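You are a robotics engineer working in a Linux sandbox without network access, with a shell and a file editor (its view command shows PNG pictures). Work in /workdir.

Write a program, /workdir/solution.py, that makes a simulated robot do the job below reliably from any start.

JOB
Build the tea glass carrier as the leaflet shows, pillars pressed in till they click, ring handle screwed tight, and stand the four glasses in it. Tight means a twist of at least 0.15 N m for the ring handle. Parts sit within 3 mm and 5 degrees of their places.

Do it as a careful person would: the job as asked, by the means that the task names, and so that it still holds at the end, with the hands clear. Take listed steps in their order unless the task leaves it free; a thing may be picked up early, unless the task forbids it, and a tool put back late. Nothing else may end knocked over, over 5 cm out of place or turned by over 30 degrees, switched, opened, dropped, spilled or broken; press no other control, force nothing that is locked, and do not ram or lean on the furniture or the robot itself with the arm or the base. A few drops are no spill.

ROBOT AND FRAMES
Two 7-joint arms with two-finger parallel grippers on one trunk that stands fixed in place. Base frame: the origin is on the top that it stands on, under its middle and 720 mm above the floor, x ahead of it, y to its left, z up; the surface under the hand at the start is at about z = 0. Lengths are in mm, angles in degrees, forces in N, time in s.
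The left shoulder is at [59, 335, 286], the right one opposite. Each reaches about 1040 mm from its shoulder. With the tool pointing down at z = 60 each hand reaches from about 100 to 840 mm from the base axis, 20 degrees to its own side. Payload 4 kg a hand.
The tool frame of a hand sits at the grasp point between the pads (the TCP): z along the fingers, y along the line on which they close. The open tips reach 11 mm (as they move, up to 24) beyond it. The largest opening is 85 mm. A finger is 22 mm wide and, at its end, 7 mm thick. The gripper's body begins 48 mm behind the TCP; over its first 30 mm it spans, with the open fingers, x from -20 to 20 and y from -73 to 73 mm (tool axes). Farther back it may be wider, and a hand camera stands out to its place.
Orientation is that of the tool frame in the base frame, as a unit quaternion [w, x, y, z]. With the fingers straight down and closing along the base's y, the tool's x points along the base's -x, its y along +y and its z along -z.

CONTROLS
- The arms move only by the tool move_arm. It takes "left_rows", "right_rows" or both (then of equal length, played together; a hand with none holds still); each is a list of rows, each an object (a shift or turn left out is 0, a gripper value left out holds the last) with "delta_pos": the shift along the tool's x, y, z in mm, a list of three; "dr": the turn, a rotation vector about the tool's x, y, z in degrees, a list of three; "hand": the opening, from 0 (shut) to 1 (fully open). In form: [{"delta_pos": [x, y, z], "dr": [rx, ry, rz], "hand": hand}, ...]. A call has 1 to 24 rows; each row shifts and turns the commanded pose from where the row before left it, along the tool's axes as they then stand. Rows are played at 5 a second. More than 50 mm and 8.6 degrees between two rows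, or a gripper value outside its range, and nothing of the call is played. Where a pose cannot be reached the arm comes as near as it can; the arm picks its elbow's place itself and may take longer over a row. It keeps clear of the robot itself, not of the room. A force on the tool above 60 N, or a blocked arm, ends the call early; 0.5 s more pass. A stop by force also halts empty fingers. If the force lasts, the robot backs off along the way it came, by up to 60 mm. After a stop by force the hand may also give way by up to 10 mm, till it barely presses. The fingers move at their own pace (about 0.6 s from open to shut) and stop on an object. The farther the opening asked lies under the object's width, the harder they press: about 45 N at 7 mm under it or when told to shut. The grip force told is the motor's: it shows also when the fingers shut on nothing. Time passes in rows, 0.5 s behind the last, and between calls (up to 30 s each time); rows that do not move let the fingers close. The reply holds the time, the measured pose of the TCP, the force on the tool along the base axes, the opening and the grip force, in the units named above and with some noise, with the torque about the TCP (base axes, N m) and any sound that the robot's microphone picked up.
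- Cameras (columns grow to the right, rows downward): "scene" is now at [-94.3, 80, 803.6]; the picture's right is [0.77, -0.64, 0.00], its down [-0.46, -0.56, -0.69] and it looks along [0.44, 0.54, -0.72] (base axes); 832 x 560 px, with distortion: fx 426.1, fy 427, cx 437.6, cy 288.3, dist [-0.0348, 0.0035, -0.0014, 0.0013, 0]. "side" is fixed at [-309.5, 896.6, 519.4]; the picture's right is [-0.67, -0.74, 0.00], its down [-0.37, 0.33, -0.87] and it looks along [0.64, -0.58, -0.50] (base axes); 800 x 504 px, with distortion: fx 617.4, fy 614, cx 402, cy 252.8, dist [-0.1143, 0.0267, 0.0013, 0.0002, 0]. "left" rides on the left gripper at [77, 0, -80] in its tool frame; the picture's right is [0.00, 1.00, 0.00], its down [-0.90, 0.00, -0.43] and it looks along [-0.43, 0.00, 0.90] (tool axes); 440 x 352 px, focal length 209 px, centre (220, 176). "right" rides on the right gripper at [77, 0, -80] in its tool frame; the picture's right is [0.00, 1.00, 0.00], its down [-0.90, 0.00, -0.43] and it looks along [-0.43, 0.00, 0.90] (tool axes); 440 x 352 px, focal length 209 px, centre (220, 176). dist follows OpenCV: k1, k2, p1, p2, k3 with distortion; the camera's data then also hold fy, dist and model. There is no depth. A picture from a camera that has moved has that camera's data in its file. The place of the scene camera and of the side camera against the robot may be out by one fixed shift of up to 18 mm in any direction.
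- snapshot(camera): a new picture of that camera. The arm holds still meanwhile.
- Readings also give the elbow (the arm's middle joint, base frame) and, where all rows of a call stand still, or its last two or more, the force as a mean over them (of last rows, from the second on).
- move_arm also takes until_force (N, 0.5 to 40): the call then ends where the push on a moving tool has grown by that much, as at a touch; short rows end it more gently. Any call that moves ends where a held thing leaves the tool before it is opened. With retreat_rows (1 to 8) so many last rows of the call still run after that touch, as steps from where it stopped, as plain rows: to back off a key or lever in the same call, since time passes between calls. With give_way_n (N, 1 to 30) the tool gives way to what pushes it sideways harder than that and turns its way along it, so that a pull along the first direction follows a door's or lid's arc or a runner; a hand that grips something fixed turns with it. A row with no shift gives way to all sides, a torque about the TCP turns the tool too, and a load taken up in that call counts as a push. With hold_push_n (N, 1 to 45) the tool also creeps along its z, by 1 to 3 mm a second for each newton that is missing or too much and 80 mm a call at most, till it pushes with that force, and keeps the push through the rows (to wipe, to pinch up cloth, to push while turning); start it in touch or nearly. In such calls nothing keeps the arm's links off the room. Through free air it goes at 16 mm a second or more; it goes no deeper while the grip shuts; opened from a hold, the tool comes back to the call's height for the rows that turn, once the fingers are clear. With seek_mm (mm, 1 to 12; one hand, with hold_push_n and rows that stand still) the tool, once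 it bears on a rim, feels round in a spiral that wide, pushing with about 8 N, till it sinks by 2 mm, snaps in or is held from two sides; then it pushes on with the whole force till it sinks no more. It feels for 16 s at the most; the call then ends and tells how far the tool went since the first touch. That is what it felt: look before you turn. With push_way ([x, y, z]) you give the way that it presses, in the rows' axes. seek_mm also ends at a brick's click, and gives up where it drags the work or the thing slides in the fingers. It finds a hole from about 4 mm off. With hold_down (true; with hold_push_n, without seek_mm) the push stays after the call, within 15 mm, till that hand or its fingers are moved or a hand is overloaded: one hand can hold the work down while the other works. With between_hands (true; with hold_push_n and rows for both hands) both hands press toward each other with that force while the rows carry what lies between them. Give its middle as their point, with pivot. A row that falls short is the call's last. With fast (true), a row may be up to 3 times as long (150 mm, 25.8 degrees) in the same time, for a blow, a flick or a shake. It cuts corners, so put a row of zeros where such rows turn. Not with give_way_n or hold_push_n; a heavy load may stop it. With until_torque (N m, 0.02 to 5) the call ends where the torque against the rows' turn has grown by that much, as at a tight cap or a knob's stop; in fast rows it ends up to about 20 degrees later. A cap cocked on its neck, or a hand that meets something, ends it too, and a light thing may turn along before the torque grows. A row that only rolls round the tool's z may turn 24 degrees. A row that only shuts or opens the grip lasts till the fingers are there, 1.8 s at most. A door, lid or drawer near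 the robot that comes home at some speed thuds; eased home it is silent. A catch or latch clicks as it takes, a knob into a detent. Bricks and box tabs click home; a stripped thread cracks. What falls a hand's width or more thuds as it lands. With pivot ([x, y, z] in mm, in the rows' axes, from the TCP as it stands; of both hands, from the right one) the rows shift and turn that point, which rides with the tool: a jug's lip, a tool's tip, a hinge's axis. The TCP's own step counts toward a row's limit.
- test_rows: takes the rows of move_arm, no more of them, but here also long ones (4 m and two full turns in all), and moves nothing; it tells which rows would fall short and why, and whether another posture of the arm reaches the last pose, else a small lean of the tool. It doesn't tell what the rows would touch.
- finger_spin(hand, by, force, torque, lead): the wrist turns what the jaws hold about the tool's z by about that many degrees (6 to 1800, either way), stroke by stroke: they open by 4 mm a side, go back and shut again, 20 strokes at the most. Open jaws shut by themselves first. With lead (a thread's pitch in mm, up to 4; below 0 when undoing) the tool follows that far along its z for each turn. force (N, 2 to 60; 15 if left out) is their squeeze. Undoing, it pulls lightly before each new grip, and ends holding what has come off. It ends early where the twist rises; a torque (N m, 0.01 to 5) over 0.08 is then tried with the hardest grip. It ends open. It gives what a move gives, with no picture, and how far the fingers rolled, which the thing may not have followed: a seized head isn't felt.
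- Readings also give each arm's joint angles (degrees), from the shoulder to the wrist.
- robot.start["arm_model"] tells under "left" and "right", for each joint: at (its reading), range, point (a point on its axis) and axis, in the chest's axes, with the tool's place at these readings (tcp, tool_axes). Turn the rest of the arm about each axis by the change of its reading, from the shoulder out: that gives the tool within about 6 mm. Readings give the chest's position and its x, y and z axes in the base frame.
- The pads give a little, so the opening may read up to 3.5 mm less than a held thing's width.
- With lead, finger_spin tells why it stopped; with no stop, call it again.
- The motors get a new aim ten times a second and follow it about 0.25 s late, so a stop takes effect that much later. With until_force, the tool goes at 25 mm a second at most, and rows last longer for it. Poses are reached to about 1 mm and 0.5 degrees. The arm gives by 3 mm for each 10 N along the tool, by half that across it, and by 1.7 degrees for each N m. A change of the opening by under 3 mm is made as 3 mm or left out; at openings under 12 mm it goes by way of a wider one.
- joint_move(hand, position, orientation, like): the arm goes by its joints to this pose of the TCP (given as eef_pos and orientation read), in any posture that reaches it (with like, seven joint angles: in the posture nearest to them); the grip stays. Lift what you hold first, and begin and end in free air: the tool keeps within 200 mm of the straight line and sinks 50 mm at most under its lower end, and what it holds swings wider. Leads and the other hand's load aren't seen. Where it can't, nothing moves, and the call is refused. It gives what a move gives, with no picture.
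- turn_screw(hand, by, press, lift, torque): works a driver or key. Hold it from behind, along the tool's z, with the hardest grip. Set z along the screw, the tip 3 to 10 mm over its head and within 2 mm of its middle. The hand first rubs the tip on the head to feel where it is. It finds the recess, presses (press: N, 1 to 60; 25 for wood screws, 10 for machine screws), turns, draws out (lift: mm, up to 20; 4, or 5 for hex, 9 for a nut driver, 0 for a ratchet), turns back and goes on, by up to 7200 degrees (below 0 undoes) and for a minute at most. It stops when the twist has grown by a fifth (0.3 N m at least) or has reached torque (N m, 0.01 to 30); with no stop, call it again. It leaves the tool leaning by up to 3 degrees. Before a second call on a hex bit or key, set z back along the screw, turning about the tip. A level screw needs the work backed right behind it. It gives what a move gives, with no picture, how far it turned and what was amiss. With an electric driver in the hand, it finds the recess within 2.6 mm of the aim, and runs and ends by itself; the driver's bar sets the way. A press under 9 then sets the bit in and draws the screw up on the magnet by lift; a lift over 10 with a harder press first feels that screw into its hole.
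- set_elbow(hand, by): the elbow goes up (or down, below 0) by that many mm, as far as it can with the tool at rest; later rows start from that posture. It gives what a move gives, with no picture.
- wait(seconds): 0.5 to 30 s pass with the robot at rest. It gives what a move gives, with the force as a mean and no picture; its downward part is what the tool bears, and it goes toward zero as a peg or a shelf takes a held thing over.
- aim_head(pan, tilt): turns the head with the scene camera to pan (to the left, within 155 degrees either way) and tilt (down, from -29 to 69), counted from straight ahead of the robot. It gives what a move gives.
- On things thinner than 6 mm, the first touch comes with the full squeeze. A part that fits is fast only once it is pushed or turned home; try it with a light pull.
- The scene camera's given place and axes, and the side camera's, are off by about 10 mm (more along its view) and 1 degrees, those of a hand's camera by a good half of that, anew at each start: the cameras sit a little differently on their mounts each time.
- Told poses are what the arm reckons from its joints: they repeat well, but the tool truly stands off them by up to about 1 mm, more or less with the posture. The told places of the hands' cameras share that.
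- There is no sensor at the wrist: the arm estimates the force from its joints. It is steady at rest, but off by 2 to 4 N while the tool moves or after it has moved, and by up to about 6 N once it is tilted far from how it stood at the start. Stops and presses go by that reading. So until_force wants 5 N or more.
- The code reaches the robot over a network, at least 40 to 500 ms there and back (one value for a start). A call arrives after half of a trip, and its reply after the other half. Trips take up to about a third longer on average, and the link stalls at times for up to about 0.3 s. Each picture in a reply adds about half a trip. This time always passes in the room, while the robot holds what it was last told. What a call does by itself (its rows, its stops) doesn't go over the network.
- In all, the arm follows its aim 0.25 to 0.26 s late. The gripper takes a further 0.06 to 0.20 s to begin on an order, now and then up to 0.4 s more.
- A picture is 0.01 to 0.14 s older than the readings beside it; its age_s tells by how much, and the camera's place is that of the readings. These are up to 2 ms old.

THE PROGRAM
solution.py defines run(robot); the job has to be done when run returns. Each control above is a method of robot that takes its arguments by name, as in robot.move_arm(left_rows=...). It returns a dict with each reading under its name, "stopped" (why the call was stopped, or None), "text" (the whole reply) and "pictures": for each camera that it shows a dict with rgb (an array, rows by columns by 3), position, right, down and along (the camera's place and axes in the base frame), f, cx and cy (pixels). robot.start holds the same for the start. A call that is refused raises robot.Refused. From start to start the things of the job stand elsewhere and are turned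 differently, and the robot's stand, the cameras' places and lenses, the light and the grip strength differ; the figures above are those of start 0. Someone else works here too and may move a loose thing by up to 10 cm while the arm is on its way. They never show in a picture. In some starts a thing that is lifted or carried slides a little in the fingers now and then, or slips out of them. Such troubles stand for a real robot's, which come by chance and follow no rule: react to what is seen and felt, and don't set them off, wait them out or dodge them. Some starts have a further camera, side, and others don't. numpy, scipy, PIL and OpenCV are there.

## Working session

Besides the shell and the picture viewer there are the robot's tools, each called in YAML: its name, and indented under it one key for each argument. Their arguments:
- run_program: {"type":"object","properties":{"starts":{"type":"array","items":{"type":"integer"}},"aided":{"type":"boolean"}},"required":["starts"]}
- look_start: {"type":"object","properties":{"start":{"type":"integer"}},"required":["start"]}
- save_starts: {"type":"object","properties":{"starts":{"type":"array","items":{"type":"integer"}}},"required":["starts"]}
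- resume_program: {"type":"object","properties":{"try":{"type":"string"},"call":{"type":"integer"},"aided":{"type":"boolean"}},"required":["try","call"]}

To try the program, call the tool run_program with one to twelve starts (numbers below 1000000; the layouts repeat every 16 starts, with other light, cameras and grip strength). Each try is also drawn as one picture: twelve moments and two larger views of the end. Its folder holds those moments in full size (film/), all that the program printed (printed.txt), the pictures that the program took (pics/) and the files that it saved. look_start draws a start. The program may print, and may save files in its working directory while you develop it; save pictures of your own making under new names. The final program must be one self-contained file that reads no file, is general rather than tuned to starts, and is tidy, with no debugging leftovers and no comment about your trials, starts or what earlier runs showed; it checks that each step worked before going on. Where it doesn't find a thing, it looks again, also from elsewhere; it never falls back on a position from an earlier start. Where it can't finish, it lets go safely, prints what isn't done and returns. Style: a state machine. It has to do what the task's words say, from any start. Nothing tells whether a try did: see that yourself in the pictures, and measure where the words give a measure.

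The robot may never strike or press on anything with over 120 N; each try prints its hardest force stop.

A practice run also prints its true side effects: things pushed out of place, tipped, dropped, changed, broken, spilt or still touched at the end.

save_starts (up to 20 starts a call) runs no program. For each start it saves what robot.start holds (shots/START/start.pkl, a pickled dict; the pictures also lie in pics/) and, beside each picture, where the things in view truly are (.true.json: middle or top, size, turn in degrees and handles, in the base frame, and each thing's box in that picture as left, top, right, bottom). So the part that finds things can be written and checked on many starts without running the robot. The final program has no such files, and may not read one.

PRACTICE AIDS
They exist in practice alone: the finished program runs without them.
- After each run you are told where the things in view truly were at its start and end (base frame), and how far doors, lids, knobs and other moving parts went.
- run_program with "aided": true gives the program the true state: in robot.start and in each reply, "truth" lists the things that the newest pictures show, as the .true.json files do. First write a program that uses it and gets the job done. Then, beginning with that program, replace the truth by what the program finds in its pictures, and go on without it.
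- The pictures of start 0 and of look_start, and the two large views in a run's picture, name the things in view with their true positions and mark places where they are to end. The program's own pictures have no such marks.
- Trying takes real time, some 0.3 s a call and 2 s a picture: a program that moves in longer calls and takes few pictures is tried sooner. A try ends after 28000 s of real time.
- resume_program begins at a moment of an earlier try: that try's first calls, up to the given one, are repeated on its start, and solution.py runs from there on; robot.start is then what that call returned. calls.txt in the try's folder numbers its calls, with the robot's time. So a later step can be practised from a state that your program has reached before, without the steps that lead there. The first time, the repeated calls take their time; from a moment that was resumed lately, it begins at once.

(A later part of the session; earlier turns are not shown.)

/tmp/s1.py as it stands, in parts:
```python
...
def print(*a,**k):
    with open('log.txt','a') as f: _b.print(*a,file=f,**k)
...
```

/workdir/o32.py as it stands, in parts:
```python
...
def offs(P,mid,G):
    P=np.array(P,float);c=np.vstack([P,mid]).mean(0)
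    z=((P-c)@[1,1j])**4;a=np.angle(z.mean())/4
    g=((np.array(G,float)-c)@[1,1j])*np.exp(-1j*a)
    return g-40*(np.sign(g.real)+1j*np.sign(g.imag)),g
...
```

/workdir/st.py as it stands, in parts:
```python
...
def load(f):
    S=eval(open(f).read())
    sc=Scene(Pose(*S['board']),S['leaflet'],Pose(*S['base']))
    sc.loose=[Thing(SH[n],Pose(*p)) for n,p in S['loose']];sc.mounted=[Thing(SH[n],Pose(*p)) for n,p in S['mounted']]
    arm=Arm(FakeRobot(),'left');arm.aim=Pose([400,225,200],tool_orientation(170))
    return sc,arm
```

run_program:
  starts: [9012,9013,9014,9015,9016,9018,9019,9021,9023,9024,9027,9028]

```text
start 9012: the program ran to its end; ended at 862 s after 684 calls; force stops 0; side effects: none; picture: runs/053_start9012/film.png
truly, at the start (base frame, mm): teal hole plate middle [249.0, 225.0, 22.0], turned -90.0 degrees; red sleeve middle [373.0, 64.0, 34.0], turned -109.0 degrees; tea glass middle [193.0, 396.0, 52.0], turned 175.0 degrees; tea glass middle [299.0, 380.0, 52.0], turned -90.0 degrees; tea glass middle [401.0, 363.0, 52.0], turned 48.0 degrees; tea glass middle [549.0, 370.0, 43.0], turned -139.0 degrees; brass pillar middle [217.0, 107.0, 41.0], turned -90.0 degrees; brass pillar middle [217.0, 52.0, 41.0], turned -90.0 degrees; brass pillar middle [272.0, 107.0, 41.0], turned -90.0 degrees; brass pillar middle [272.0, 52.0, 41.0], turned -90.0 degrees; ring handle middle [490.0, 56.0, 18.0], turned -35.0 degrees; mug middle [383.0, 575.0, 124.0], turned -128.0 degrees; tea cup middle [473.0, 581.0, 116.0], turned -97.0 degrees; tea cup middle [547.0, 573.0, 116.0], turned -92.0 degrees; mug middle [314.0, 582.0, 124.0], turned -114.0 degrees; serving tray middle [450.0, 650.0, 100.0], turned -90.0 degrees
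truly, at the end (base frame, mm): teal hole plate middle [430.0, 223.0, 74.0], turned -92.0 degrees; red sleeve middle [430.0, 223.0, 102.0], turned -78.0 degrees; tea glass middle [472.0, 261.0, 72.0], turned 143.0 degrees; tea glass middle [389.0, 184.0, 72.0], turned -137.0 degrees; tea glass middle [392.0, 264.0, 72.0], turned 31.0 degrees; tea glass middle [470.0, 181.0, 72.0], turned 149.0 degrees; brass pillar middle [495.0, 221.0, 49.0], turned -62.0 degrees; brass pillar middle [433.0, 287.0, 49.0], turned -17.0 degrees; brass pillar middle [367.0, 225.0, 49.0], turned -92.0 degrees; brass pillar middle [428.0, 159.0, 49.0], turned -47.0 degrees; ring handle middle [431.0, 223.0, 157.0], turned -122.0 degrees; carrier base middle [431.0, 223.0, 73.0], turned -92.0 degrees; pale parts board middle [343.0, 224.0, 11.0], turned -90.0 degrees; glass carrier leaflet middle [665.0, 225.0, 133.0], turned -90.0 degrees; tea bag middle [382.0, -325.0, 4.0], turned 24.0 degrees; saucer middle [275.0, -270.0, 9.0], turned -90.0 degrees
The carrier is built and the four glasses stand in it.

start 9013: the program ran to its end; ended at 893 s after 689 calls; force stops 0; side effects: none; picture: runs/053_start9013/film.png
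truly, at the start (base frame, mm): teal hole plate middle [249.0, 225.0, 22.0], turned -90.0 degrees; red sleeve middle [487.0, 12.0, 34.0], turned 78.0 degrees; tea glass middle [198.0, 396.0, 52.0], turned 85.0 degrees; tea glass middle [306.0, 350.0, 52.0], turned -122.0 degrees; tea glass middle [384.0, 380.0, 52.0], turned -90.0 degrees; tea glass middle [494.0, 387.0, 52.0], turned 28.0 degrees; brass pillar middle [217.0, 107.0, 41.0], turned -90.0 degrees; brass pillar middle [217.0, 52.0, 41.0], turned -90.0 degrees; brass pillar middle [272.0, 107.0, 41.0], turned -90.0 degrees; brass pillar middle [272.0, 52.0, 41.0], turned -90.0 degrees; ring handle middle [366.0, 70.0, 18.0], turned -46.0 degrees; mug middle [314.0, 582.0, 124.0], turned -114.0 degrees; mug middle [383.0, 575.0, 124.0], turned -128.0 degrees; tea cup middle [473.0, 581.0, 116.0], turned -97.0 degrees; sugar bowl lid middle [550.0, -75.0, 76.0], turned -90.0 degrees; teaspoon middle [380.0, -110.0, 7.0], turned 93.0 degrees
truly, at the end (base frame, mm): teal hole plate middle [431.0, 225.0, 74.0], turned -89.0 degrees; red sleeve middle [431.0, 225.0, 102.0], turned 96.0 degrees; tea glass middle [392.0, 184.0, 72.0], turned -67.0 degrees; tea glass middle [470.0, 266.0, 72.0], turned -136.0 degrees; tea glass middle [391.0, 264.0, 72.0], turned -44.0 degrees; tea glass middle [472.0, 184.0, 72.0], turned 2.0 degrees; brass pillar middle [432.0, 161.0, 49.0], turned -44.0 degrees; brass pillar middle [367.0, 224.0, 49.0], turned -89.0 degrees; brass pillar middle [430.0, 289.0, 49.0], turned -89.0 degrees; brass pillar middle [495.0, 225.0, 49.0], turned -77.0 degrees; ring handle middle [431.0, 225.0, 157.0], turned -126.0 degrees; carrier base middle [431.0, 225.0, 73.0], turned -89.0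 degrees; glass carrier leaflet middle [665.0, 225.0, 133.0], turned -90.0 degrees; pale parts board middle [344.0, 225.0, 11.0], turned -90.0 degrees; tea bag middle [382.0, -325.0, 4.0], turned 24.0 degrees; saucer middle [275.0, -270.0, 9.0], turned -90.0 degrees
The carrier is built and the four glasses stand in it.

start 9014: the program ran to its end; ended at 915 s after 616 calls; force stops 0; side effects: none; picture: runs/053_start9014/film.png
truly, at the start (base frame, mm): teal hole plate middle [249.0, 275.0, 22.0], turned -90.0 degrees; red sleeve middle [534.0, 137.0, 25.0], turned -40.0 degrees; tea glass middle [206.0, 453.0, 52.0], turned 76.0 degrees; tea glass middle [299.0, 430.0, 52.0], turned -90.0 degrees; tea glass middle [384.0, 430.0, 52.0], turned -90.0 degrees; tea glass middle [458.0, 424.0, 52.0], turned -108.0 degrees; brass pillar middle [217.0, 157.0, 41.0], turned -90.0 degrees; brass pillar middle [217.0, 102.0, 41.0], turned -90.0 degrees; brass pillar middle [272.0, 157.0, 41.0], turned -90.0 degrees; brass pillar middle [272.0, 102.0, 41.0], turned -90.0 degrees; ring handle middle [395.0, 81.0, 18.0], turned -28.0 degrees; tea cup middle [473.0, 631.0, 116.0], turned -97.0 degrees; tea cup middle [547.0, 623.0, 116.0], turned -92.0 degrees; mug middle [383.0, 625.0, 124.0], turned -128.0 degrees; mug middle [314.0, 632.0, 124.0], turned -114.0 degrees; serving tray middle [450.0, 700.0, 100.0], turned -90.0 degrees
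truly, at the end (base frame, mm): teal hole plate middle [432.0, 273.0, 74.0], turned -88.0 degrees; red sleeve middle [432.0, 273.0, 102.0], turned -23.0 degrees; tea glass middle [392.0, 231.0, 72.0], turned -43.0 degrees; tea glass middle [473.0, 233.0, 72.0], turned -118.0 degrees; tea glass middle [390.0, 311.0, 72.0], turned -104.0 degrees; tea glass middle [470.0, 314.0, 72.0], turned 163.0 degrees; brass pillar middle [433.0, 210.0, 49.0], turned -59.0 degrees; brass pillar middle [430.0, 338.0, 49.0], turned -13.0 degrees; brass pillar middle [496.0, 275.0, 49.0], turned -58.0 degrees; brass pillar middle [368.0, 272.0, 49.0], turned -29.0 degrees; ring handle middle [432.0, 274.0, 157.0], turned -114.0 degrees; carrier base middle [432.0, 274.0, 73.0], turned -89.0 degrees; glass carrier leaflet middle [665.0, 275.0, 133.0], turned -90.0 degrees; pale parts board middle [344.0, 274.0, 11.0], turned -90.0 degrees; tea bag middle [382.0, -275.0, 4.0], turned 24.0 degrees; saucer middle [275.0, -220.0, 9.0], turned -90.0 degrees
The carrier is built and the four glasses stand in it.

start 9015: the program ran to its end; ended at 908 s after 693 calls; force stops 0; side effects: none; picture: runs/053_start9015/film.png
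truly, at the start (base frame, mm): teal hole plate middle [249.0, 225.0, 22.0], turned -90.0 degrees; red sleeve middle [506.0, 19.0, 34.0], turned -61.0 degrees; tea glass middle [190.0, 387.0, 52.0], turned 59.0 degrees; tea glass middle [273.0, 371.0, 52.0], turned 107.0 degrees; tea glass middle [384.0, 380.0, 52.0], turned -90.0 degrees; tea glass middle [469.0, 380.0, 52.0], turned -90.0 degrees; brass pillar middle [217.0, 107.0, 41.0], turned -90.0 degrees; brass pillar middle [217.0, 52.0, 41.0], turned -90.0 degrees; brass pillar middle [272.0, 107.0, 41.0], turned -90.0 degrees; brass pillar middle [272.0, 52.0, 41.0], turned -90.0 degrees; ring handle middle [393.0, 16.0, 16.0], turned 25.0 degrees; mug middle [383.0, 575.0, 124.0], turned -128.0 degrees; tea cup middle [472.0, 581.0, 116.0], turned -97.0 degrees; tea cup middle [547.0, 574.0, 116.0], turned -92.0 degrees; mug middle [314.0, 582.0, 124.0], turned -114.0 degrees; serving tray middle [450.0, 650.0, 100.0], turned -90.0 degrees
truly, at the end (base frame, mm): teal hole plate middle [433.0, 224.0, 74.0], turned -87.0 degrees; red sleeve middle [433.0, 224.0, 102.0], turned -50.0 degrees; tea glass middle [394.0, 184.0, 72.0], turned -88.0 degrees; tea glass middle [471.0, 266.0, 72.0], turned 94.0 degrees; tea glass middle [473.0, 186.0, 72.0], turned -163.0 degrees; tea glass middle [391.0, 262.0, 72.0], turned 2.0 degrees; brass pillar middle [429.0, 288.0, 49.0], turned -13.0 degrees; brass pillar middle [368.0, 222.0, 49.0], turned -88.0 degrees; brass pillar middle [496.0, 227.0, 49.0], turned -88.0 degrees; brass pillar middle [435.0, 160.0, 49.0], turned -43.0 degrees; ring handle middle [432.0, 224.0, 157.0], turned -121.0 degrees; carrier base middle [432.0, 224.0, 73.0], turned -88.0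 degrees; glass carrier leaflet middle [655.0, 217.0, 133.0], turned -90.0 degrees; pale parts board middle [344.0, 224.0, 11.0], turned -90.0 degrees; tea bag middle [382.0, -325.0, 4.0], turned 24.0 degrees; saucer middle [275.0, -270.0, 9.0], turned -90.0 degrees
The carrier is built and the four glasses stand in it.

start 9016: the program ran to its end; ended at 1036 s after 724 calls; force stops 0; side effects: none; picture: runs/053_start9016/film.png
truly, at the start (base frame, mm): teal hole plate middle [249.0, 225.0, 22.0], turned -90.0 degrees; red sleeve middle [472.0, 67.0, 34.0], turned -93.0 degrees; tea glass middle [210.0, 406.0, 52.0], turned -8.0 degrees; tea glass middle [291.0, 364.0, 52.0], turned -104.0 degrees; tea glass middle [382.0, 395.0, 52.0], turned -141.0 degrees; tea glass middle [499.0, 361.0, 52.0], turned -157.0 degrees; brass pillar middle [217.0, 107.0, 41.0], turned -90.0 degrees; brass pillar middle [217.0, 52.0, 41.0], turned -90.0 degrees; brass pillar middle [272.0, 107.0, 41.0], turned -90.0 degrees; brass pillar middle [272.0, 52.0, 41.0], turned -90.0 degrees; ring handle middle [421.0, 104.0, 18.0], turned 96.0 degrees; tea cup middle [473.0, 581.0, 116.0], turned -97.0 degrees; mug middle [383.0, 575.0, 124.0], turned -128.0 degrees; tea cup middle [547.0, 573.0, 116.0], turned -92.0 degrees; peanut packet middle [550.0, 710.0, 128.0], turned -91.0 degrees; serving tray middle [450.0, 650.0, 100.0], turned -90.0 degrees
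truly, at the end (base frame, mm): teal hole plate middle [433.0, 222.0, 74.0], turned -83.0 degrees; red sleeve middle [433.0, 222.0, 102.0], turned -85.0 degrees; tea glass middle [398.0, 177.0, 72.0], turned -122.0 degrees; tea glass middle [468.0, 266.0, 72.0], turned -128.0 degrees; tea glass middle [388.0, 258.0, 72.0], turned -90.0 degrees; tea glass middle [477.0, 187.0, 72.0], turned 59.0 degrees; brass pillar middle [496.0, 229.0, 49.0], turned -53.0 degrees; brass pillar middle [425.0, 285.0, 49.0], turned 6.0 degrees; brass pillar middle [369.0, 215.0, 49.0], turned -84.0 degrees; brass pillar middle [440.0, 158.0, 49.0], turned -39.0 degrees; ring handle middle [432.0, 222.0, 157.0], turned -140.0 degrees; carrier base middle [432.0, 222.0, 73.0], turned -84.0 degrees; glass carrier leaflet middle [665.0, 225.0, 133.0], turned -90.0 degrees; pale parts board middle [344.0, 224.0, 11.0], turned -90.0 degrees; tea bag middle [382.0, -325.0, 4.0], turned 24.0 degrees; saucer middle [275.0, -270.0, 9.0], turned -90.0 degrees
The carrier is built and the four glasses stand in it.

start 9018: the program ran to its end; ended at 1004 s after 787 calls; force stops 0; side effects: none; picture: runs/053_start9018/film.png
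truly, at the start (base frame, mm): teal hole plate middle [249.0, 225.0, 22.0], turned -90.0 degrees; red sleeve middle [500.0, 86.0, 34.0], turned -162.0 degrees; tea glass middle [125.0, 426.0, 23.0], turned 79.0 degrees; tea glass middle [299.0, 380.0, 52.0], turned -90.0 degrees; tea glass middle [403.0, 367.0, 52.0], turned -70.0 degrees; tea glass middle [480.0, 350.0, 52.0], turned 83.0 degrees; brass pillar middle [217.0, 107.0, 41.0], turned -90.0 degrees; brass pillar middle [217.0, 52.0, 41.0], turned -90.0 degrees; brass pillar middle [272.0, 107.0, 41.0], turned -90.0 degrees; brass pillar middle [272.0, 52.0, 41.0], turned -90.0 degrees; ring handle middle [401.0, 61.0, 18.0], turned 77.0 degrees; mug middle [383.0, 575.0, 124.0], turned -128.0 degrees; tea cup middle [473.0, 581.0, 116.0], turned -97.0 degrees; mug middle [314.0, 582.0, 124.0], turned -114.0 degrees; tea cup middle [547.0, 573.0, 116.0], turned -92.0 degrees; serving tray middle [450.0, 650.0, 100.0], turned -90.0 degrees
truly, at the end (base frame, mm): teal hole plate middle [431.0, 226.0, 74.0], turned -89.0 degrees; red sleeve middle [431.0, 226.0, 102.0], turned -145.0 degrees; tea glass middle [472.0, 187.0, 72.0], turned 37.0 degrees; tea glass middle [393.0, 184.0, 72.0], turned -134.0 degrees; tea glass middle [391.0, 264.0, 72.0], turned -85.0 degrees; tea glass middle [471.0, 266.0, 72.0], turned 7.0 degrees; brass pillar middle [432.0, 161.0, 49.0], turned -44.0 degrees; brass pillar middle [431.0, 289.0, 49.0], turned 136.0 degrees; brass pillar middle [367.0, 225.0, 49.0], turned -89.0 degrees; brass pillar middle [495.0, 226.0, 49.0], turned -59.0 degrees; ring handle middle [431.0, 225.0, 157.0], turned -132.0 degrees; carrier base middle [431.0, 225.0, 73.0], turned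 -89.0 degrees; glass carrier leaflet middle [662.0, 220.0, 133.0], turned -90.0 degrees; pale parts board middle [343.0, 225.0, 11.0], turned -90.0 degrees; tea bag middle [382.0, -325.0, 4.0], turned 24.0 degrees; saucer middle [275.0, -270.0, 9.0], turned -90.0 degrees
The carrier is built and the four glasses stand in it.

start 9019: the program ran to its end; ended at 1043 s after 820 calls; force stops 0; side effects: none; picture: runs/053_start9019/film.png
truly, at the start (base frame, mm): teal hole plate middle [199.0, 175.0, 22.0], turned -90.0 degrees; red sleeve middle [371.0, 57.0, 34.0], turned -5.0 degrees; tea glass middle [164.0, 330.0, 52.0], turned -90.0 degrees; tea glass middle [249.0, 330.0, 52.0], turned -90.0 degrees; tea glass middle [341.0, 356.0, 52.0], turned 85.0 degrees; tea glass middle [500.0, 345.0, 43.0], turned -17.0 degrees; brass pillar middle [167.0, 57.0, 41.0], turned -90.0 degrees; brass pillar middle [167.0, 2.0, 41.0], turned -90.0 degrees; brass pillar middle [222.0, 57.0, 41.0], turned -90.0 degrees; brass pillar middle [222.0, 2.0, 41.0], turned -90.0 degrees; ring handle middle [454.0, -10.0, 18.0], turned 34.0 degrees; tea cup middle [423.0, 531.0, 116.0], turned -97.0 degrees; mug middle [333.0, 525.0, 124.0], turned -128.0 degrees; tea cup middle [497.0, 523.0, 116.0], turned -92.0 degrees; peanut packet middle [500.0, 660.0, 128.0], turned -91.0 degrees; mug middle [264.0, 532.0, 124.0], turned -114.0 degrees
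truly, at the end (base frame, mm): teal hole plate middle [378.0, 173.0, 74.0], turned -89.0 degrees; red sleeve middle [378.0, 174.0, 102.0], turned 11.0 degrees; tea glass middle [419.0, 132.0, 72.0], turned -114.0 degrees; tea glass middle [420.0, 214.0, 72.0], turned -119.0 degrees; tea glass middle [340.0, 134.0, 72.0], turned 56.0 degrees; tea glass middle [338.0, 212.0, 72.0], turned 62.0 degrees; brass pillar middle [379.0, 237.0, 49.0], turned 10.0 degrees; brass pillar middle [315.0, 173.0, 49.0], turned -44.0 degrees; brass pillar middle [380.0, 109.0, 49.0], turned -59.0 degrees; brass pillar middle [443.0, 174.0, 49.0], turned -89.0 degrees; ring handle middle [379.0, 173.0, 157.0], turned -131.0 degrees; carrier base middle [379.0, 173.0, 73.0], turned -90.0 degrees; pale parts board middle [293.0, 174.0, 11.0], turned -90.0 degrees; milk jug middle [430.0, -250.0, 50.0], turned 60.0 degrees; tea bag middle [332.0, -375.0, 4.0], turned 24.0 degrees; glass carrier leaflet middle [615.0, 175.0, 133.0], turned -90.0 degrees
Setback: the move was stopped (stopped in row 4 (left hand): the held thing left the tool; the commanded pose is now the measured one).
The carrier is built and the four glasses stand in it.

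start 9021: the program ran to its end; ended at 996 s after 673 calls; force stops 0; side effects: none; picture: runs/053_start9021/film.png
truly, at the start (base frame, mm): teal hole plate middle [199.0, 175.0, 22.0], turned -90.0 degrees; red sleeve middle [456.0, -23.0, 34.0], turned -153.0 degrees; tea glass middle [164.0, 330.0, 52.0], turned -90.0 degrees; tea glass middle [249.0, 330.0, 52.0], turned -90.0 degrees; tea glass middle [334.0, 302.0, 52.0], turned -172.0 degrees; tea glass middle [433.0, 322.0, 52.0], turned 47.0 degrees; brass pillar middle [167.0, 57.0, 41.0], turned -90.0 degrees; brass pillar middle [167.0, 2.0, 41.0], turned -90.0 degrees; brass pillar middle [222.0, 57.0, 41.0], turned -90.0 degrees; brass pillar middle [222.0, 2.0, 41.0], turned -90.0 degrees; ring handle middle [400.0, -20.0, 18.0], turned -85.0 degrees; mug middle [333.0, 525.0, 124.0], turned -128.0 degrees; tea cup middle [423.0, 531.0, 116.0], turned -97.0 degrees; tea cup middle [497.0, 523.0, 116.0], turned -92.0 degrees; mug middle [264.0, 532.0, 124.0], turned -114.0 degrees; serving tray middle [400.0, 600.0, 100.0], turned -90.0 degrees
truly, at the end (base frame, mm): teal hole plate middle [383.0, 174.0, 74.0], turned -87.0 degrees; red sleeve middle [383.0, 174.0, 102.0], turned -135.0 degrees; tea glass middle [340.0, 212.0, 72.0], turned 33.0 degrees; tea glass middle [425.0, 137.0, 72.0], turned -162.0 degrees; tea glass middle [420.0, 216.0, 72.0], turned 176.0 degrees; tea glass middle [345.0, 132.0, 72.0], turned -116.0 degrees; brass pillar middle [318.0, 171.0, 49.0], turned -87.0 degrees; brass pillar middle [446.0, 177.0, 49.0], turned -42.0 degrees; brass pillar middle [386.0, 110.0, 49.0], turned -43.0 degrees; brass pillar middle [379.0, 238.0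, 49.0], turned -12.0 degrees; ring handle middle [382.0, 174.0, 157.0], turned -136.0 degrees; carrier base middle [382.0, 174.0, 73.0], turned -87.0 degrees; pale parts board middle [294.0, 174.0, 11.0], turned -90.0 degrees; milk jug middle [430.0, -250.0, 50.0], turned 60.0 degrees; glass carrier leaflet middle [615.0, 175.0, 133.0], turned -90.0 degrees; tea bag middle [332.0, -375.0, 4.0], turned 24.0 degrees
The carrier is built and the four glasses stand in it.

start 9023: the program ran to its end; ended at 1192 s after 725 calls; force stops 0; side effects: none; picture: runs/053_start9023/film.png
truly, at the start (base frame, mm): teal hole plate middle [249.0, 225.0, 22.0], turned -90.0 degrees; red sleeve middle [499.0, 113.0, 34.0], turned 28.0 degrees; tea glass middle [130.0, 406.0, 23.0], turned 108.0 degrees; tea glass middle [299.0, 380.0, 52.0], turned -90.0 degrees; tea glass middle [420.0, 386.0, 52.0], turned -36.0 degrees; tea glass middle [506.0, 340.0, 52.0], turned 0.0 degrees; brass pillar middle [217.0, 107.0, 41.0], turned -90.0 degrees; brass pillar middle [217.0, 52.0, 41.0], turned -90.0 degrees; brass pillar middle [272.0, 107.0, 41.0], turned -90.0 degrees; brass pillar middle [272.0, 52.0, 41.0], turned -90.0 degrees; ring handle middle [484.0, 20.0, 13.0], turned -171.0 degrees; mug middle [383.0, 575.0, 124.0], turned -128.0 degrees; tea cup middle [472.0, 581.0, 116.0], turned -97.0 degrees; mug middle [314.0, 582.0, 124.0], turned -114.0 degrees; tea cup middle [547.0, 574.0, 116.0], turned -92.0 degrees; teapot lid middle [651.0, -213.0, 110.0], turned 70.0 degrees
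truly, at the end (base frame, mm): teal hole plate middle [434.0, 222.0, 74.0], turned -87.0 degrees; red sleeve middle [434.0, 223.0, 102.0], turned 47.0 degrees; tea glass middle [475.0, 184.0, 72.0], turned 162.0 degrees; tea glass middle [395.0, 181.0, 72.0], turned -132.0 degrees; tea glass middle [391.0, 261.0, 72.0], turned -48.0 degrees; tea glass middle [472.0, 265.0, 72.0], turned -57.0 degrees; brass pillar middle [436.0, 159.0, 49.0], turned -43.0 degrees; brass pillar middle [431.0, 287.0, 49.0], turned -73.0 degrees; brass pillar middle [369.0, 220.0, 49.0], turned -88.0 degrees; brass pillar middle [497.0, 225.0, 49.0], turned -43.0 degrees; ring handle middle [433.0, 223.0, 157.0], turned -122.0 degrees; carrier base middle [433.0, 223.0, 73.0], turned -88.0 degrees; glass carrier leaflet middle [665.0, 225.0, 133.0], turned -90.0 degrees; pale parts board middle [344.0, 224.0, 11.0], turned -90.0 degrees; tea bag middle [382.0, -325.0, 4.0], turned 24.0 degrees; saucer middle [275.0, -270.0, 9.0], turned -90.0 degrees
The carrier is built and the four glasses stand in it.

start 9024: the program ran to its end; ended at 868 s after 688 calls; force stops 0; side effects: none; picture: runs/053_start9024/film.png
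truly, at the start (base frame, mm): teal hole plate middle [249.0, 425.0, 22.0], turned -90.0 degrees; red sleeve middle [504.0, 252.0, 34.0], turned 98.0 degrees; tea glass middle [107.0, 595.0, 23.0], turned 92.0 degrees; tea glass middle [309.0, 605.0, 52.0], turned 90.0 degrees; tea glass middle [384.0, 580.0, 52.0], turned -90.0 degrees; tea glass middle [551.0, 562.0, 44.0], turned -165.0 degrees; brass pillar middle [217.0, 307.0, 41.0], turned -90.0 degrees; brass pillar middle [217.0, 252.0, 41.0], turned -90.0 degrees; brass pillar middle [272.0, 307.0, 41.0], turned -90.0 degrees; brass pillar middle [272.0, 252.0, 41.0], turned -90.0 degrees; ring handle middle [397.0, 287.0, 18.0], turned -47.0 degrees; mug middle [383.0, 775.0, 124.0], turned -128.0 degrees; tea cup middle [473.0, 781.0, 116.0], turned -97.0 degrees; tea cup middle [547.0, 773.0, 116.0], turned -92.0 degrees; mug middle [314.0, 782.0, 124.0], turned -114.0 degrees; milk jug middle [480.0, 0.0, 50.0], turned 60.0 degrees
truly, at the end (base frame, mm): teal hole plate middle [435.0, 426.0, 74.0], turned -90.0 degrees; red sleeve middle [435.0, 426.0, 102.0], turned 130.0 degrees; tea glass middle [394.0, 386.0, 72.0], turned 120.0 degrees; tea glass middle [475.0, 386.0, 72.0], turned 46.0 degrees; tea glass middle [394.0, 465.0, 72.0], turned -104.0 degrees; tea glass middle [473.0, 466.0, 72.0], turned -154.0 degrees; brass pillar middle [370.0, 425.0, 49.0], turned 45.0 degrees; brass pillar middle [434.0, 490.0, 49.0], turned -30.0 degrees; brass pillar middle [498.0, 426.0, 49.0], turned -60.0 degrees; brass pillar middle [435.0, 362.0, 49.0], turned -60.0 degrees; ring handle middle [434.0, 426.0, 157.0], turned -112.0 degrees; carrier base middle [434.0, 426.0, 73.0], turned -90.0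 degrees; pale parts board middle [345.0, 426.0, 11.0], turned -90.0 degrees; mug middle [383.0, 775.0, 124.0], turned -128.0 degrees; mug middle [314.0, 782.0, 124.0], turned -114.0 degrees; glass carrier leaflet middle [665.0, 425.0, 133.0], turned -90.0 degrees
The carrier is built and the four glasses stand in it.

start 9027: the program ran to its end; ended at 1311 s after 888 calls; force stops 0; side effects: none; picture: runs/053_start9027/film.png
truly, at the start (base frame, mm): teal hole plate middle [249.0, 175.0, 22.0], turned -90.0 degrees; red sleeve middle [537.0, 20.0, 11.0], turned -89.0 degrees; tea glass middle [206.0, 338.0, 52.0], turned -95.0 degrees; tea glass middle [299.0, 330.0, 52.0], turned -90.0 degrees; tea glass middle [429.0, 292.0, 52.0], turned -175.0 degrees; tea glass middle [546.0, 319.0, 43.0], turned 79.0 degrees; brass pillar middle [217.0, 57.0, 41.0], turned -90.0 degrees; brass pillar middle [217.0, 2.0, 41.0], turned -90.0 degrees; brass pillar middle [272.0, 57.0, 41.0], turned -90.0 degrees; brass pillar middle [272.0, 2.0, 41.0], turned -90.0 degrees; ring handle middle [411.0, 0.0, 18.0], turned 146.0 degrees; mug middle [383.0, 525.0, 124.0], turned -128.0 degrees; mug middle [314.0, 532.0, 124.0], turned -114.0 degrees; tea cup middle [473.0, 531.0, 116.0], turned -97.0 degrees; tea cup middle [547.0, 523.0, 116.0], turned -92.0 degrees; serving tray middle [450.0, 600.0, 100.0], turned -90.0 degrees
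truly, at the end (base frame, mm): teal hole plate middle [431.0, 175.0, 74.0], turned -90.0 degrees; red sleeve middle [431.0, 175.0, 102.0], turned 52.0 degrees; tea glass middle [470.0, 135.0, 72.0], turned -125.0 degrees; tea glass middle [391.0, 214.0, 72.0], turned -45.0 degrees; tea glass middle [470.0, 215.0, 72.0], turned 126.0 degrees; tea glass middle [390.0, 135.0, 72.0], turned -88.0 degrees; brass pillar middle [430.0, 239.0, 49.0], turned 145.0 degrees; brass pillar middle [430.0, 111.0, 49.0], turned -31.0 degrees; brass pillar middle [366.0, 175.0, 49.0], turned -90.0 degrees; brass pillar middle [494.0, 175.0, 49.0], turned -60.0 degrees; ring handle middle [430.0, 175.0, 157.0], turned -134.0 degrees; carrier base middle [430.0, 175.0, 73.0], turned -90.0 degrees; pale parts board middle [343.0, 175.0, 11.0], turned -90.0 degrees; milk jug middle [480.0, -250.0, 50.0], turned 60.0 degrees; saucer middle [275.0, -320.0, 9.0], turned -90.0 degrees; glass carrier leaflet middle [662.0, 173.0, 133.0], turned -90.0 degrees
Setback: the move was stopped (stopped in row 3 (left hand): the held thing left the tool; the commanded pose is now the measured one).
The carrier is built and the four glasses stand in it.

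start 9028: the program ran to its end; ended at 973 s after 695 calls; force stops 0; side effects: none; picture: runs/053_start9028/film.png
truly, at the start (base frame, mm): teal hole plate middle [249.0, 225.0, 22.0], turned -90.0 degrees; red sleeve middle [373.0, 64.0, 34.0], turned -109.0 degrees; tea glass middle [193.0, 396.0, 52.0], turned 175.0 degrees; tea glass middle [299.0, 380.0, 52.0], turned -90.0 degrees; tea glass middle [401.0, 363.0, 52.0], turned 48.0 degrees; tea glass middle [549.0, 370.0, 43.0], turned -139.0 degrees; brass pillar middle [217.0, 107.0, 41.0], turned -90.0 degrees; brass pillar middle [217.0, 52.0, 41.0], turned -90.0 degrees; brass pillar middle [272.0, 107.0, 41.0], turned -90.0 degrees; brass pillar middle [272.0, 52.0, 41.0], turned -90.0 degrees; ring handle middle [490.0, 56.0, 18.0], turned -35.0 degrees; tea cup middle [473.0, 581.0, 116.0], turned -97.0 degrees; mug middle [383.0, 575.0, 124.0], turned -128.0 degrees; tea cup middle [547.0, 573.0, 116.0], turned -92.0 degrees; mug middle [314.0, 582.0, 124.0], turned -114.0 degrees; serving tray middle [450.0, 650.0, 100.0], turned -90.0 degrees
truly, at the end (base frame, mm): teal hole plate middle [430.0, 225.0, 74.0], turned -90.0 degrees; red sleeve middle [429.0, 225.0, 102.0], turned -76.0 degrees; tea glass middle [470.0, 266.0, 72.0], turned 146.0 degrees; tea glass middle [389.0, 264.0, 72.0], turned -74.0 degrees; tea glass middle [390.0, 185.0, 72.0], turned 19.0 degrees; tea glass middle [471.0, 185.0, 72.0], turned 153.0 degrees; brass pillar middle [430.0, 161.0, 49.0], turned -44.0 degrees; brass pillar middle [429.0, 289.0, 49.0], turned -14.0 degrees; brass pillar middle [366.0, 224.0, 49.0], turned -90.0 degrees; brass pillar middle [494.0, 226.0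, 49.0], turned -45.0 degrees; ring handle middle [430.0, 225.0, 157.0], turned -125.0 degrees; carrier base middle [430.0, 225.0, 73.0], turned -89.0 degrees; pale parts board middle [343.0, 225.0, 11.0], turned -90.0 degrees; glass carrier leaflet middle [665.0, 225.0, 133.0], turned -90.0 degrees; tea bag middle [382.0, -325.0, 4.0], turned 24.0 degrees; saucer middle [275.0, -270.0, 9.0], turned -90.0 degrees
The carrier is built and the four glasses stand in it.
```

```bash
cd /workdir; cat > o54.py <<'E'
from o32 import *
R={9012:([(495,221),(433,287),(367,225),(428,159)],[(431,223)]*2,[(472,261),(389,184),(392,264),(470,181)]),
9013:([(432,161),(367,224),(430,289),(495,225)],[(431,225)]*2,[(392,184),(470,266),(391,264),(472,184)]),
9014:([(433,210),(430,338),(496,275),(368,272)],[(432,274)]*2,[(392,231),(473,233),(390,311),(470,314)]),
9015:([(429,288),(368,222),(496,227),(435,160)],[(432,224)]*2,[(394,184),(471,266),(473,186),(391,262)]),
9016:([(496,229),(425,285),(369,215),(440,158)],[(432,222)]*2,[(398,177),(468,266),(388,258),(477,187)]),
9018:([(432,161),(431,289),(367,225),(495,226)],[(431,225)]*2,[(472,187),(393,184),(391,264),(471,266)]),
9019:([(379,237),(315,173),(380,109),(443,174)],[(379,173)]*2,[(419,132),(420,214),(340,134),(338,212)]),
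9021:([(318,171),(446,177),(386,110),(379,238)],[(382,174)]*2,[(340,212),(425,137),(420,216),(345,132)]),
9023:([(436,159),(431,287),(369,220),(497,225)],[(433,223)]*2,[(475,184),(395,181),(391,261),(472,265)]),
9024:([(370,425),(434,490),(498,426),(435,362)],[(434,426)]*2,[(394,386),(475,386),(394,465),(473,466)]),
9027:([(430,239),(430,111),(366,175),(494,175)],[(430,175)]*2,[(470,135),(391,214),(470,215),(390,135)]),
9028:([(430,161),(429,289),(366,224),(494,226)],[(430,225)]*2,[(470,266),(389,264),(390,185),(471,185)])}
for k,v in R.items(): print(k,abs(offs(*v)[0]))
E
python3 o54.py; python3 - <<'E'
import json,glob
for s in (7,10,3):
  for f in glob.glob(f'shots/{s}/**/*.true.json',recursive=True):
    T=json.load(open(f));T=T if isinstance(T,list) else T.get('things',T)
    for t in T:
        if 'leaflet' in str(t): print(s,f,str(t)[:160])
E
grep -n "#" solution.py | grep -v -- "-----" | cut -c1-150; grep -c '"""' solution.py; cmp solution.py final_d.py && echo same
```

```text
9012 [0.6 0.6 0.5 0.9]
9013 [0.6 0.9 0.6 1.4]
9014 [2.1 1.8 2.1 1.2]
9015 [1.5 0.8 0.7 0.8]
9016 [1.  0.5 1.  0.5]
9018 [1.6 1.7 0.9 0.5]
9019 [1.6 1.3 1.3 1.2]
9021 [0.2 1.3 0.1 0.8]
9023 [0.5 0.4 0.7 0.8]
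9024 [0.7 0.5 0.5 0.9]
9027 [0.  1.4 0.  0. ]
9028 [0.8 0.6 0.6 0.8]
19:# The kit
23:RACK = ((-97.5, -145.5), (50.0, 50.0), 12.0)        # what is fixed on the board: middle, half size, height
26:GROOVE_Y, GROOVE_END = -85.5, -47.5     # of the narrow gap between the rack and the plate on its rails
27:CROSSING_X = -4.5                       # of the gap between that plate and the base
28:TEA_THINGS = [((110.0, 355.0), (252.0, 80.0), 122.0), ((138.0, 385.0), (224.0, 80.0), 168.0),       # beside the board
33:SQUARE = 75.0                       # half the side of the base and of the plate
38:PIN_LENGTH, PLATE_LEVEL, SLEEVE_LEVEL = 9.0, 48.0, 98.0     # levels of their tops over the base
59:# Geometry
198:# Motion
398:# Pictures
408:        self.slack = 16             # pixels by which the fingers may be off their computed outline
539:# Shapes. An outline is an array of (point, direction along the edge, direction outward), in the
540:# shape's own frame and for an eye in that frame; the shape's measure falls going outward.
647:        self.tilts = tilts          # at rest, the likeliest group first
749:# Matching shapes to pictures
754:SURE_SCORE = 0.43           # of agreement(); under its least_score a shape is taken not to be there
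832:LEVEL = (6, 6, 0.05, 0.05, 0.05, 4)         # spreads of a part that is known to rest flat at its height
932:# What is known of the scene
938:        self.moves = 0              # how often the hand has set it down
973:        self.mounted = []           # things with their poses in the base's frame
974:        self.taken = []             # sets of points where the held thing could not be set down
1018:        fixed = [ledges - 1.5 * UP,         # the fingertips may skim over these
1212:# Planning
1215:FINGERTIPS = slice(0, 4)            # rows of hand_boxes()
1217:FIRST_ROLL = -120.0                 # of the wrist, as the ring handle is set on the rod
1245:        self.variety = variety          # a random share of each rating, so that a retry goes another way
1383:        self.detour = 6.0 if thing.upended else NO_WAY      # the cost of having to lay it down once more
1435:                least += (leftmost - goal.p[1]) / SOCKET_OFFSET     # the cramped socket beside the glasses goes first
1473:# Skills of the working hand
1476:# How far above its seat a part first meets the carrier, and how far above it may rest once it is in.
1479:HOLD_DOWN = 22.0                    # the push, in N, that keeps the carrier from turning with the ring handle
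1480:TIGHT = 0.4                         # the twist, in N m, that has to be read; the reading scatters by about 0.1
1484:    SIGHT = unit([-0.33, 0, 1])         # in the tool frame: toward the part of the picture above the fingers
1488:        self.held = None                # a thing with its pose in the tool frame
1490:        self.firm_hold = None           # that pose, as it was when the thing last moved in the fingers
1491:        self.down_at_pick = None        # the way it hung then, in the tool frame
1493:        self.free_twists = []           # readings of the twist with no load, which show its offset
1736:                if shape is GLASS:      # its hole leaves it some play, so it is set down a second time, finely
1768:# The job, as a state machine: each state is a method that returns the next one
1772:SURVEY = [(110, -130), (-90, -130), (-150, 150), (-20, 150), (130, 150)]        # in the board's frame
1784:        self.views = []                 # pictures that still show the scene as it is
1785:        self.target = None              # the thing being worked on
1794:            except (Setback, ValueError, self.robot.Refused) as trouble:       # ValueError: a fit with nothing to go on
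146
same
```

```bash
cd /workdir; for s in 052_start9002 052_start9005 052_start9008 053_start9019 053_start9027; do echo $s; python3 - <<E
L=[l.split() for l in open('runs/$s/calls.txt')]
print(len(L), set(l[3] for l in L))
E
done; cat src/30_camera.py src/40_square.py; sed -n 220,320p src/35_shapes.py
```

```text
052_start9002
788 {'set_elbow', 'joint_move', 'snapshot', 'move_arm', 'test_rows'}
052_start9005
801 {'test_rows', 'move_arm', 'snapshot', 'set_elbow'}
052_start9008
858 {'joint_move', 'move_arm', 'snapshot', 'test_rows', 'set_elbow'}
053_start9019
820 {'snapshot', 'move_arm', 'joint_move', 'set_elbow', 'test_rows'}
053_start9027
888 {'move_arm', 'snapshot', 'set_elbow', 'test_rows'}
# ---------------------------------------------------------------------------------------------
# Pictures
# ---------------------------------------------------------------------------------------------

class Camera:
    """The hand camera, with its corrections for colour and for how it sits on its mount."""

    def __init__(self, arm):
        self.arm = arm
        self.correction = Pose()
        self.gain = np.ones(3, np.float32)
        self.slack = 16             # pixels by which the fingers may be off their computed outline

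    def look(self):
        picture = self.arm.robot.snapshot(camera=self.arm.side)["pictures"][self.arm.side]
        return View(self, picture, self.arm.pose, self.arm.opening)

    def balance(self, views, base):
        """Sets the gain so that the cork discs of the base show in their known colour."""
        cork = base(np.vstack([SEAT_OFFSET * c + 8 * circle(8) for c in CORNERS]))
        seen = np.vstack([v.sample(v.rgb, cork)[v.sees(cork)] for v in views])
        self.gain = (CORK_COLOUR / np.median(seen, axis=0)).astype(np.float32)


def kept(count):
    """Keeps so many of the newest results of a view's method, for as long as the camera's settings stay."""
    def keeping(method):
        results = lru_cache(count)(lambda settings, view, *args: method(view, *args))
        return lambda view, *args: results((view.camera.slack, *view.camera.gain), view, *args)
    return keeping


class View:
    """One picture, with its projection and the colour measures that tell the parts apart."""

    MIXES = {"light": (0, 1, 0), "teal": (-1, 0, 1), "brass": (0, 0.66, -1), "red": (1, -2, 1)}

    def __init__(self, camera, picture, tool, opening):
        self.camera, self.tool, self.opening = camera, tool, opening
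        axes = Rotation.from_matrix(np.c_[picture["right"], picture["down"], picture["along"]]).as_matrix()
        self.told = Pose(picture["position"], axes)
        self.focal = float(picture["f"])
        self.centre = np.array([picture["cx"], picture["cy"]]) - 0.5
        self.pixels = picture["rgb"]
        self.hiders = list(tool(hand_outline(opening)))

    def past(self, bodies):
        """The same view, in which these bodies (each a set of points) hide what lies behind them."""
        view = copy.copy(self)
        view.hiders = self.hiders + bodies
        return view

    @property
    def rgb(self):
        return cv2.GaussianBlur(np.asarray(self.pixels, np.float32), (0, 0), 0.6)

    @property
    def pose(self):
        return self.told * self.camera.correction

    def project(self, points):
        pose = self.pose
        local = (points - pose.p) @ pose.R
        return local[..., :2] / np.maximum(local[..., 2:], 1.0) * self.focal + self.centre

    def on_level(self, pixel, z):
        """Where the ray through a pixel meets the level z."""
        ray = self.pose.R @ np.r_[(np.asarray(pixel) - self.centre) / self.focal, 1]
        return self.pose.p + ray * (z - self.pose.p[2]) / ray[2]

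    def sample(self, image, points):
        return sample(image, self.project(points))

    def sees(self, points):
        return self.sample(self.free(), points) > 0.99

    @kept(40)
    def free(self):
        """1 where the hand does not hide the scene."""
        mask = np.zeros(np.shape(self.pixels)[:2], np.uint8)
        for piece in self.hiders:
            pixels = np.clip(self.project(piece), -4000, 4000).round().astype(np.int32)
            cv2.fillConvexPoly(mask, cv2.convexHull(pixels), 1)
        mask = cv2.dilate(mask, cv2.getStructuringElement(cv2.MORPH_ELLIPSE, (2 * self.camera.slack + 1,) * 2))
        return np.pad(1.0 - mask[2:-2, 2:-2], 2).astype(np.float32)

    @kept(10)
    def measure(self, name):
        """A picture in which the material of this name stands out."""
        rgb = self.rgb * self.camera.gain
        if name == "clear":
            return 70 * np.log(rgb.mean(2) + 20)
        return rgb @ np.array(self.MIXES[name], np.float32)

    @kept(20)
    def mask(self, name):
        """From 0 to 1: how surely each pixel shows the teal plate, brass or the red sleeve."""
        red, green, blue = np.moveaxis(self.rgb * self.camera.gain, 2, 0)
        if name == "teal":
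            return np.clip(((green + blue) / 2 - red) / (green + 12) / 0.2 - 0.8, 0, 1)
        if name == "brass":
            return np.clip((self.measure(name) - 0.04 * green - 4) / 10, 0, 1) * (red > green)
        return np.clip((self.measure(name) - 0.2 * red - 10) / 14, 0, 1) * (red > blue)

    @kept(16)
    def grain(self, name, blur):
        """The direction of the edges (as a doubled angle, fading where they are weak), and free()."""
        image = self.measure(name) if name == "clear" else 40 * self.mask(name)
        gx, gy = (cv2.Sobel(image, cv2.CV_32F, *order, scale=1 / 8) for order in ((1, 0), (0, 1)))
        xx, yy, xy = (cv2.GaussianBlur(p, (0, 0), blur) for p in (gx * gx, gy * gy, gx * gy))
        weight = self.free() / (xx + yy + 3)
        return np.dstack([(xx - yy) * weight, 2 * xy * weight, self.free()])


def hand_outline(opening):
    """Convex pieces that cover what the hand camera sees of the hand."""
    tip, half = fingertip(opening), opening / 2
    finger = [[(x, y, z) for x in (-11, 11) for y, z in
               ((half, tip), (half + 7, tip), (half + 14, tip - 9), (half + 14, tip - 38), (half, tip - 38))],
              [(x, y, z) for x in (-17, 17) for y, z in
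               ((half + 1, tip - 38), (half + 31, tip - 46), (72, -85), (10, -85), (min(half + 1, 12), -66))]]
    palm = [(x, y, z) for x in (-20, 20) for y, z in ((-26, -47), (26, -47), (40, -85), (0, -85), (-40, -85))]
    return np.array(finger + (np.array(finger) * [1, -1, 1]).tolist() + [palm], float)


def sample(image, pixels):
    """The image's values at these (column, row) places; 0 outside the picture."""
    flat = np.asarray(pixels, np.float32).reshape(-1, 2)
    padded = np.zeros((-len(flat) % 1024 + len(flat) or 1024, 2), np.float32)
    padded[:len(flat)] = flat
    values = cv2.remap(image, padded.reshape(-1, 1024, 2), None, cv2.INTER_LINEAR)
    return values.reshape((-1,) + image.shape[2:])[:len(flat)].reshape(pixels.shape[:-1] + image.shape[2:])


def level_grid(centre, half, cell, z):
    """A square of points on the level z; rows run along x and columns along y."""
    steps = np.arange(-half, half + cell / 2, cell)
    x, y = np.meshgrid(centre[0] + steps, centre[1] + steps, indexing="ij")
    return np.dstack([x, y, np.full_like(x, z)])


def spot(view, shape, z):
    """The best match of the board, the base or the plate with its top on the level z: (score, pose)."""
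    cell = 5.0 if shape is BOARD else 3.0
    grid = level_grid(view.on_level(view.centre, z), 450, cell, z)
    free, teal = view.sample(view.free(), grid), view.sample(view.mask("teal"), grid)
    light, warm = view.measure("light"), -view.measure("teal")
    image = view.sample({BOARD: np.clip(warm / 20 - 0.5, 0, 1), BASE: light / (light.mean() + 1),
                         PLATE: view.mask("teal")}[shape], grid)
    patch = level_grid((0, 0), cell * round(1.3 * shape.size / cell), cell, 0)

    def mean(values, mask):
        return cv2.filter2D(values * free, -1, mask.astype(np.float32) / mask.sum(), borderType=cv2.BORDER_CONSTANT)

    best = (0.0, Pose())
    for yaw in np.arange(-45, 45, 2.5 if shape is BOARD else 5):
        masks = shape.pattern(patch @ spin(yaw))
        shown = [np.maximum(mean(1, m), 0.01) for m in masks]
        high, low = (mean(image, m) / s for m, s in zip(masks, shown))
        scatter = sum(mean(image ** 2, m) / s for m, s in zip(masks, shown)) - high ** 2 - low ** 2
        score = (high - low) / np.sqrt(abs(scatter) + (high - low) ** 2 + 0.02) * np.sqrt(np.minimum(*shown))
        if shape is BASE:
            score *= mean(teal, masks[1]) < 0.1
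        at = np.unravel_index(score.argmax(), score.shape)
        if score[at] > best[0]:
            best = (float(score[at]), Pose(grid[at], spin(yaw)))
    return best


def leaflet_foot(view, board):
    """How far behind the board's middle the leaflet's white lower edge meets the table."""
    steps = np.arange(BOARD_HALF[0] + 15, BOARD_HALF[0] + 130)
    x, y = np.meshgrid(steps, np.linspace(-190, 190, 40), indexing="ij")
    white = np.median(view.sample(view.rgb.min(2), board(np.dstack([x, y, 0 * x - BOARD_HEIGHT]))), axis=1)
    rise = white[4:] - white[:-4]
    return float(steps[np.argmax(rise > 0.7 * rise.max()) + 2])


def seen_outline(view, shape, pose):
    """A shape's outline points, with their pixels and outward unit normals in the picture."""
    edges = shape.outline(pose.inverse()(view.pose.p))
    pixels, along, outward = (view.project(pose(edges[:, 0] + 0.2 * d)) for d in (0, edges[:, 1], edges[:, 2]))
    normals = unit(along - pixels)[:, ::-1] * [1, -1]
    return edges[:, 0], pixels, normals * np.where((normals * (outward - pixels)).sum(1) < 0, -1, 1)[:, None]


def doubled(normals):
    return np.c_[normals[:, 0] ** 2 - normals[:, 1] ** 2, 2 * normals[:, 0] * normals[:, 1]]


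def agreement(views, shape, pose, shifts, blur):
    """For each shift of the pose: how well the edges in the pictures run along the shape's outline."""
    total, seen, expected = np.zeros(len(shifts)), 0.0, 1
    for view in views:
        points, _, normals = seen_outline(view, shape, pose)
        grain = view.sample(view.grain(shape.measure, blur), pose(points) + shifts[:, None])
        total = total + np.einsum("snk,nk->s", grain[..., :2], doubled(normals))
        seen, expected = seen + grain[..., 2].sum(1), expected + len(points)
    return total / (seen + 0.2 * expected)


def agreement_at(views, shape, pose):
    return float(agreement(views, shape, pose, np.zeros((1, 3)), 1.0)[0])


def trace_outline(view, shape, pose, reach):
    """Looks for a shape's outline up to reach pixels to either side of where it is expected."""
    points, pixels, normals = seen_outline(view, shape, pose)
    offsets = np.arange(-reach - 1, reach + 1.01, 0.5)
    across = pixels[:, None] + offsets[:, None] * normals[:, None]
    if shape is RIM:
        profile = sample(view.measure("clear"), across)
        strength, offsets, floor = np.minimum(profile[:, :-8], profile[:, 8:]) - profile[:, 4:-4], offsets[4:-4], 6.0
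    elif shape.measure == "clear":
        strength = np.einsum("nok,nk->no", sample(view.grain("clear", 1.0), across)[..., :2], doubled(normals))
        strength, floor = strength * (1 - 0.3 * (offsets / reach) ** 2), 0.25
    else:
        profile = sample(view.measure(shape.measure), across)
        strength, offsets, floor = profile[:, :-3] - profile[:, 3:], offsets[:-3] + 0.75, 4.0
    best = np.clip(strength.argmax(1), 1, strength.shape[1] - 2)
    before, peak, after = (strength[np.arange(len(best)), best + k] for k in (-1, 0, 1))
    shift = offsets[best] + 0.25 * (after - before) / np.maximum(2 * peak - before - after, 1e-6)
    seen = sample(view.free(), pixels) > 0.99
    found = seen & (peak >= np.maximum(before, after)) & (peak > floor)
    return Trace(points[found], (pixels + shift[:, None] * normals)[found], normals[found], int(seen.sum()))


def fit_outlines(views, shape, place, spread, reaches):
    """Fits the parameters x of the shape's pose place(x, view), from 0 and with about this spread.

    Also returns the share of the visible outline points that were found in place, and their number.
    """
    spread = np.asarray(spread, float)
    x = np.zeros(len(spread))
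    for reach in reaches:
        traces = [trace_outline(v, shape, place(x, v), reach) for v in views]

        def misses(x):
            return np.concatenate([((v.project(place(x, v)(t.points)) - t.pixels) * t.normals).sum(1)
                                   for v, t in zip(views, traces)])

        now = misses(x)
        slopes = np.array([(misses(x + 0.01 * step) - now) / 0.01 for step in np.diag(spread)]).T
        change = np.zeros(len(x))
        for _ in range(6):
            weights = 1 / (1 + ((now + slopes @ change) / max(0.4, reach / 5)) ** 2)
            change = -np.linalg.solve(slopes.T * weights @ slopes + np.eye(len(x)),
                                      slopes.T * weights @ now + x / spread)
        x = x + change * spread
    seen = sum(t.expected for t in traces)
    return x, float((abs(misses(x)) < 1.0).sum() / max(seen, 1)), seen


LEVEL = (6, 6, 0.05, 0.05, 0.05, 4)         # spreads of a part that is known to rest flat at its height
LOOSE = (6, 6, 3, 6, 6, 6)


def fit_pose(views, shape, pose, spread, reaches=(5, 3, 2, 2)):
    x, support, seen = fit_outlines(views, shape, lambda x, view: pose.nudged(x), spread, reaches)
    return Sighting(pose.nudged(x), support, seen)


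def calibrate(camera, views, base):
    """Finds the camera's mount from several views of the base, and returns the base's sighting."""
    start = camera.correction

    def place(x, view):
        camera.correction = start.nudged(x[6:])
        return base.nudged(x[:6])

    spread = (8, 8, 0.1, 0.01, 0.01, 3, 6, 6, 6, 0.8, 0.8, 0.8)
    x, support, seen = fit_outlines(views, BASE, place, spread, (12, 12, 8, 4, 2, 2))
    return Sighting(place(x, None), support, seen)
```

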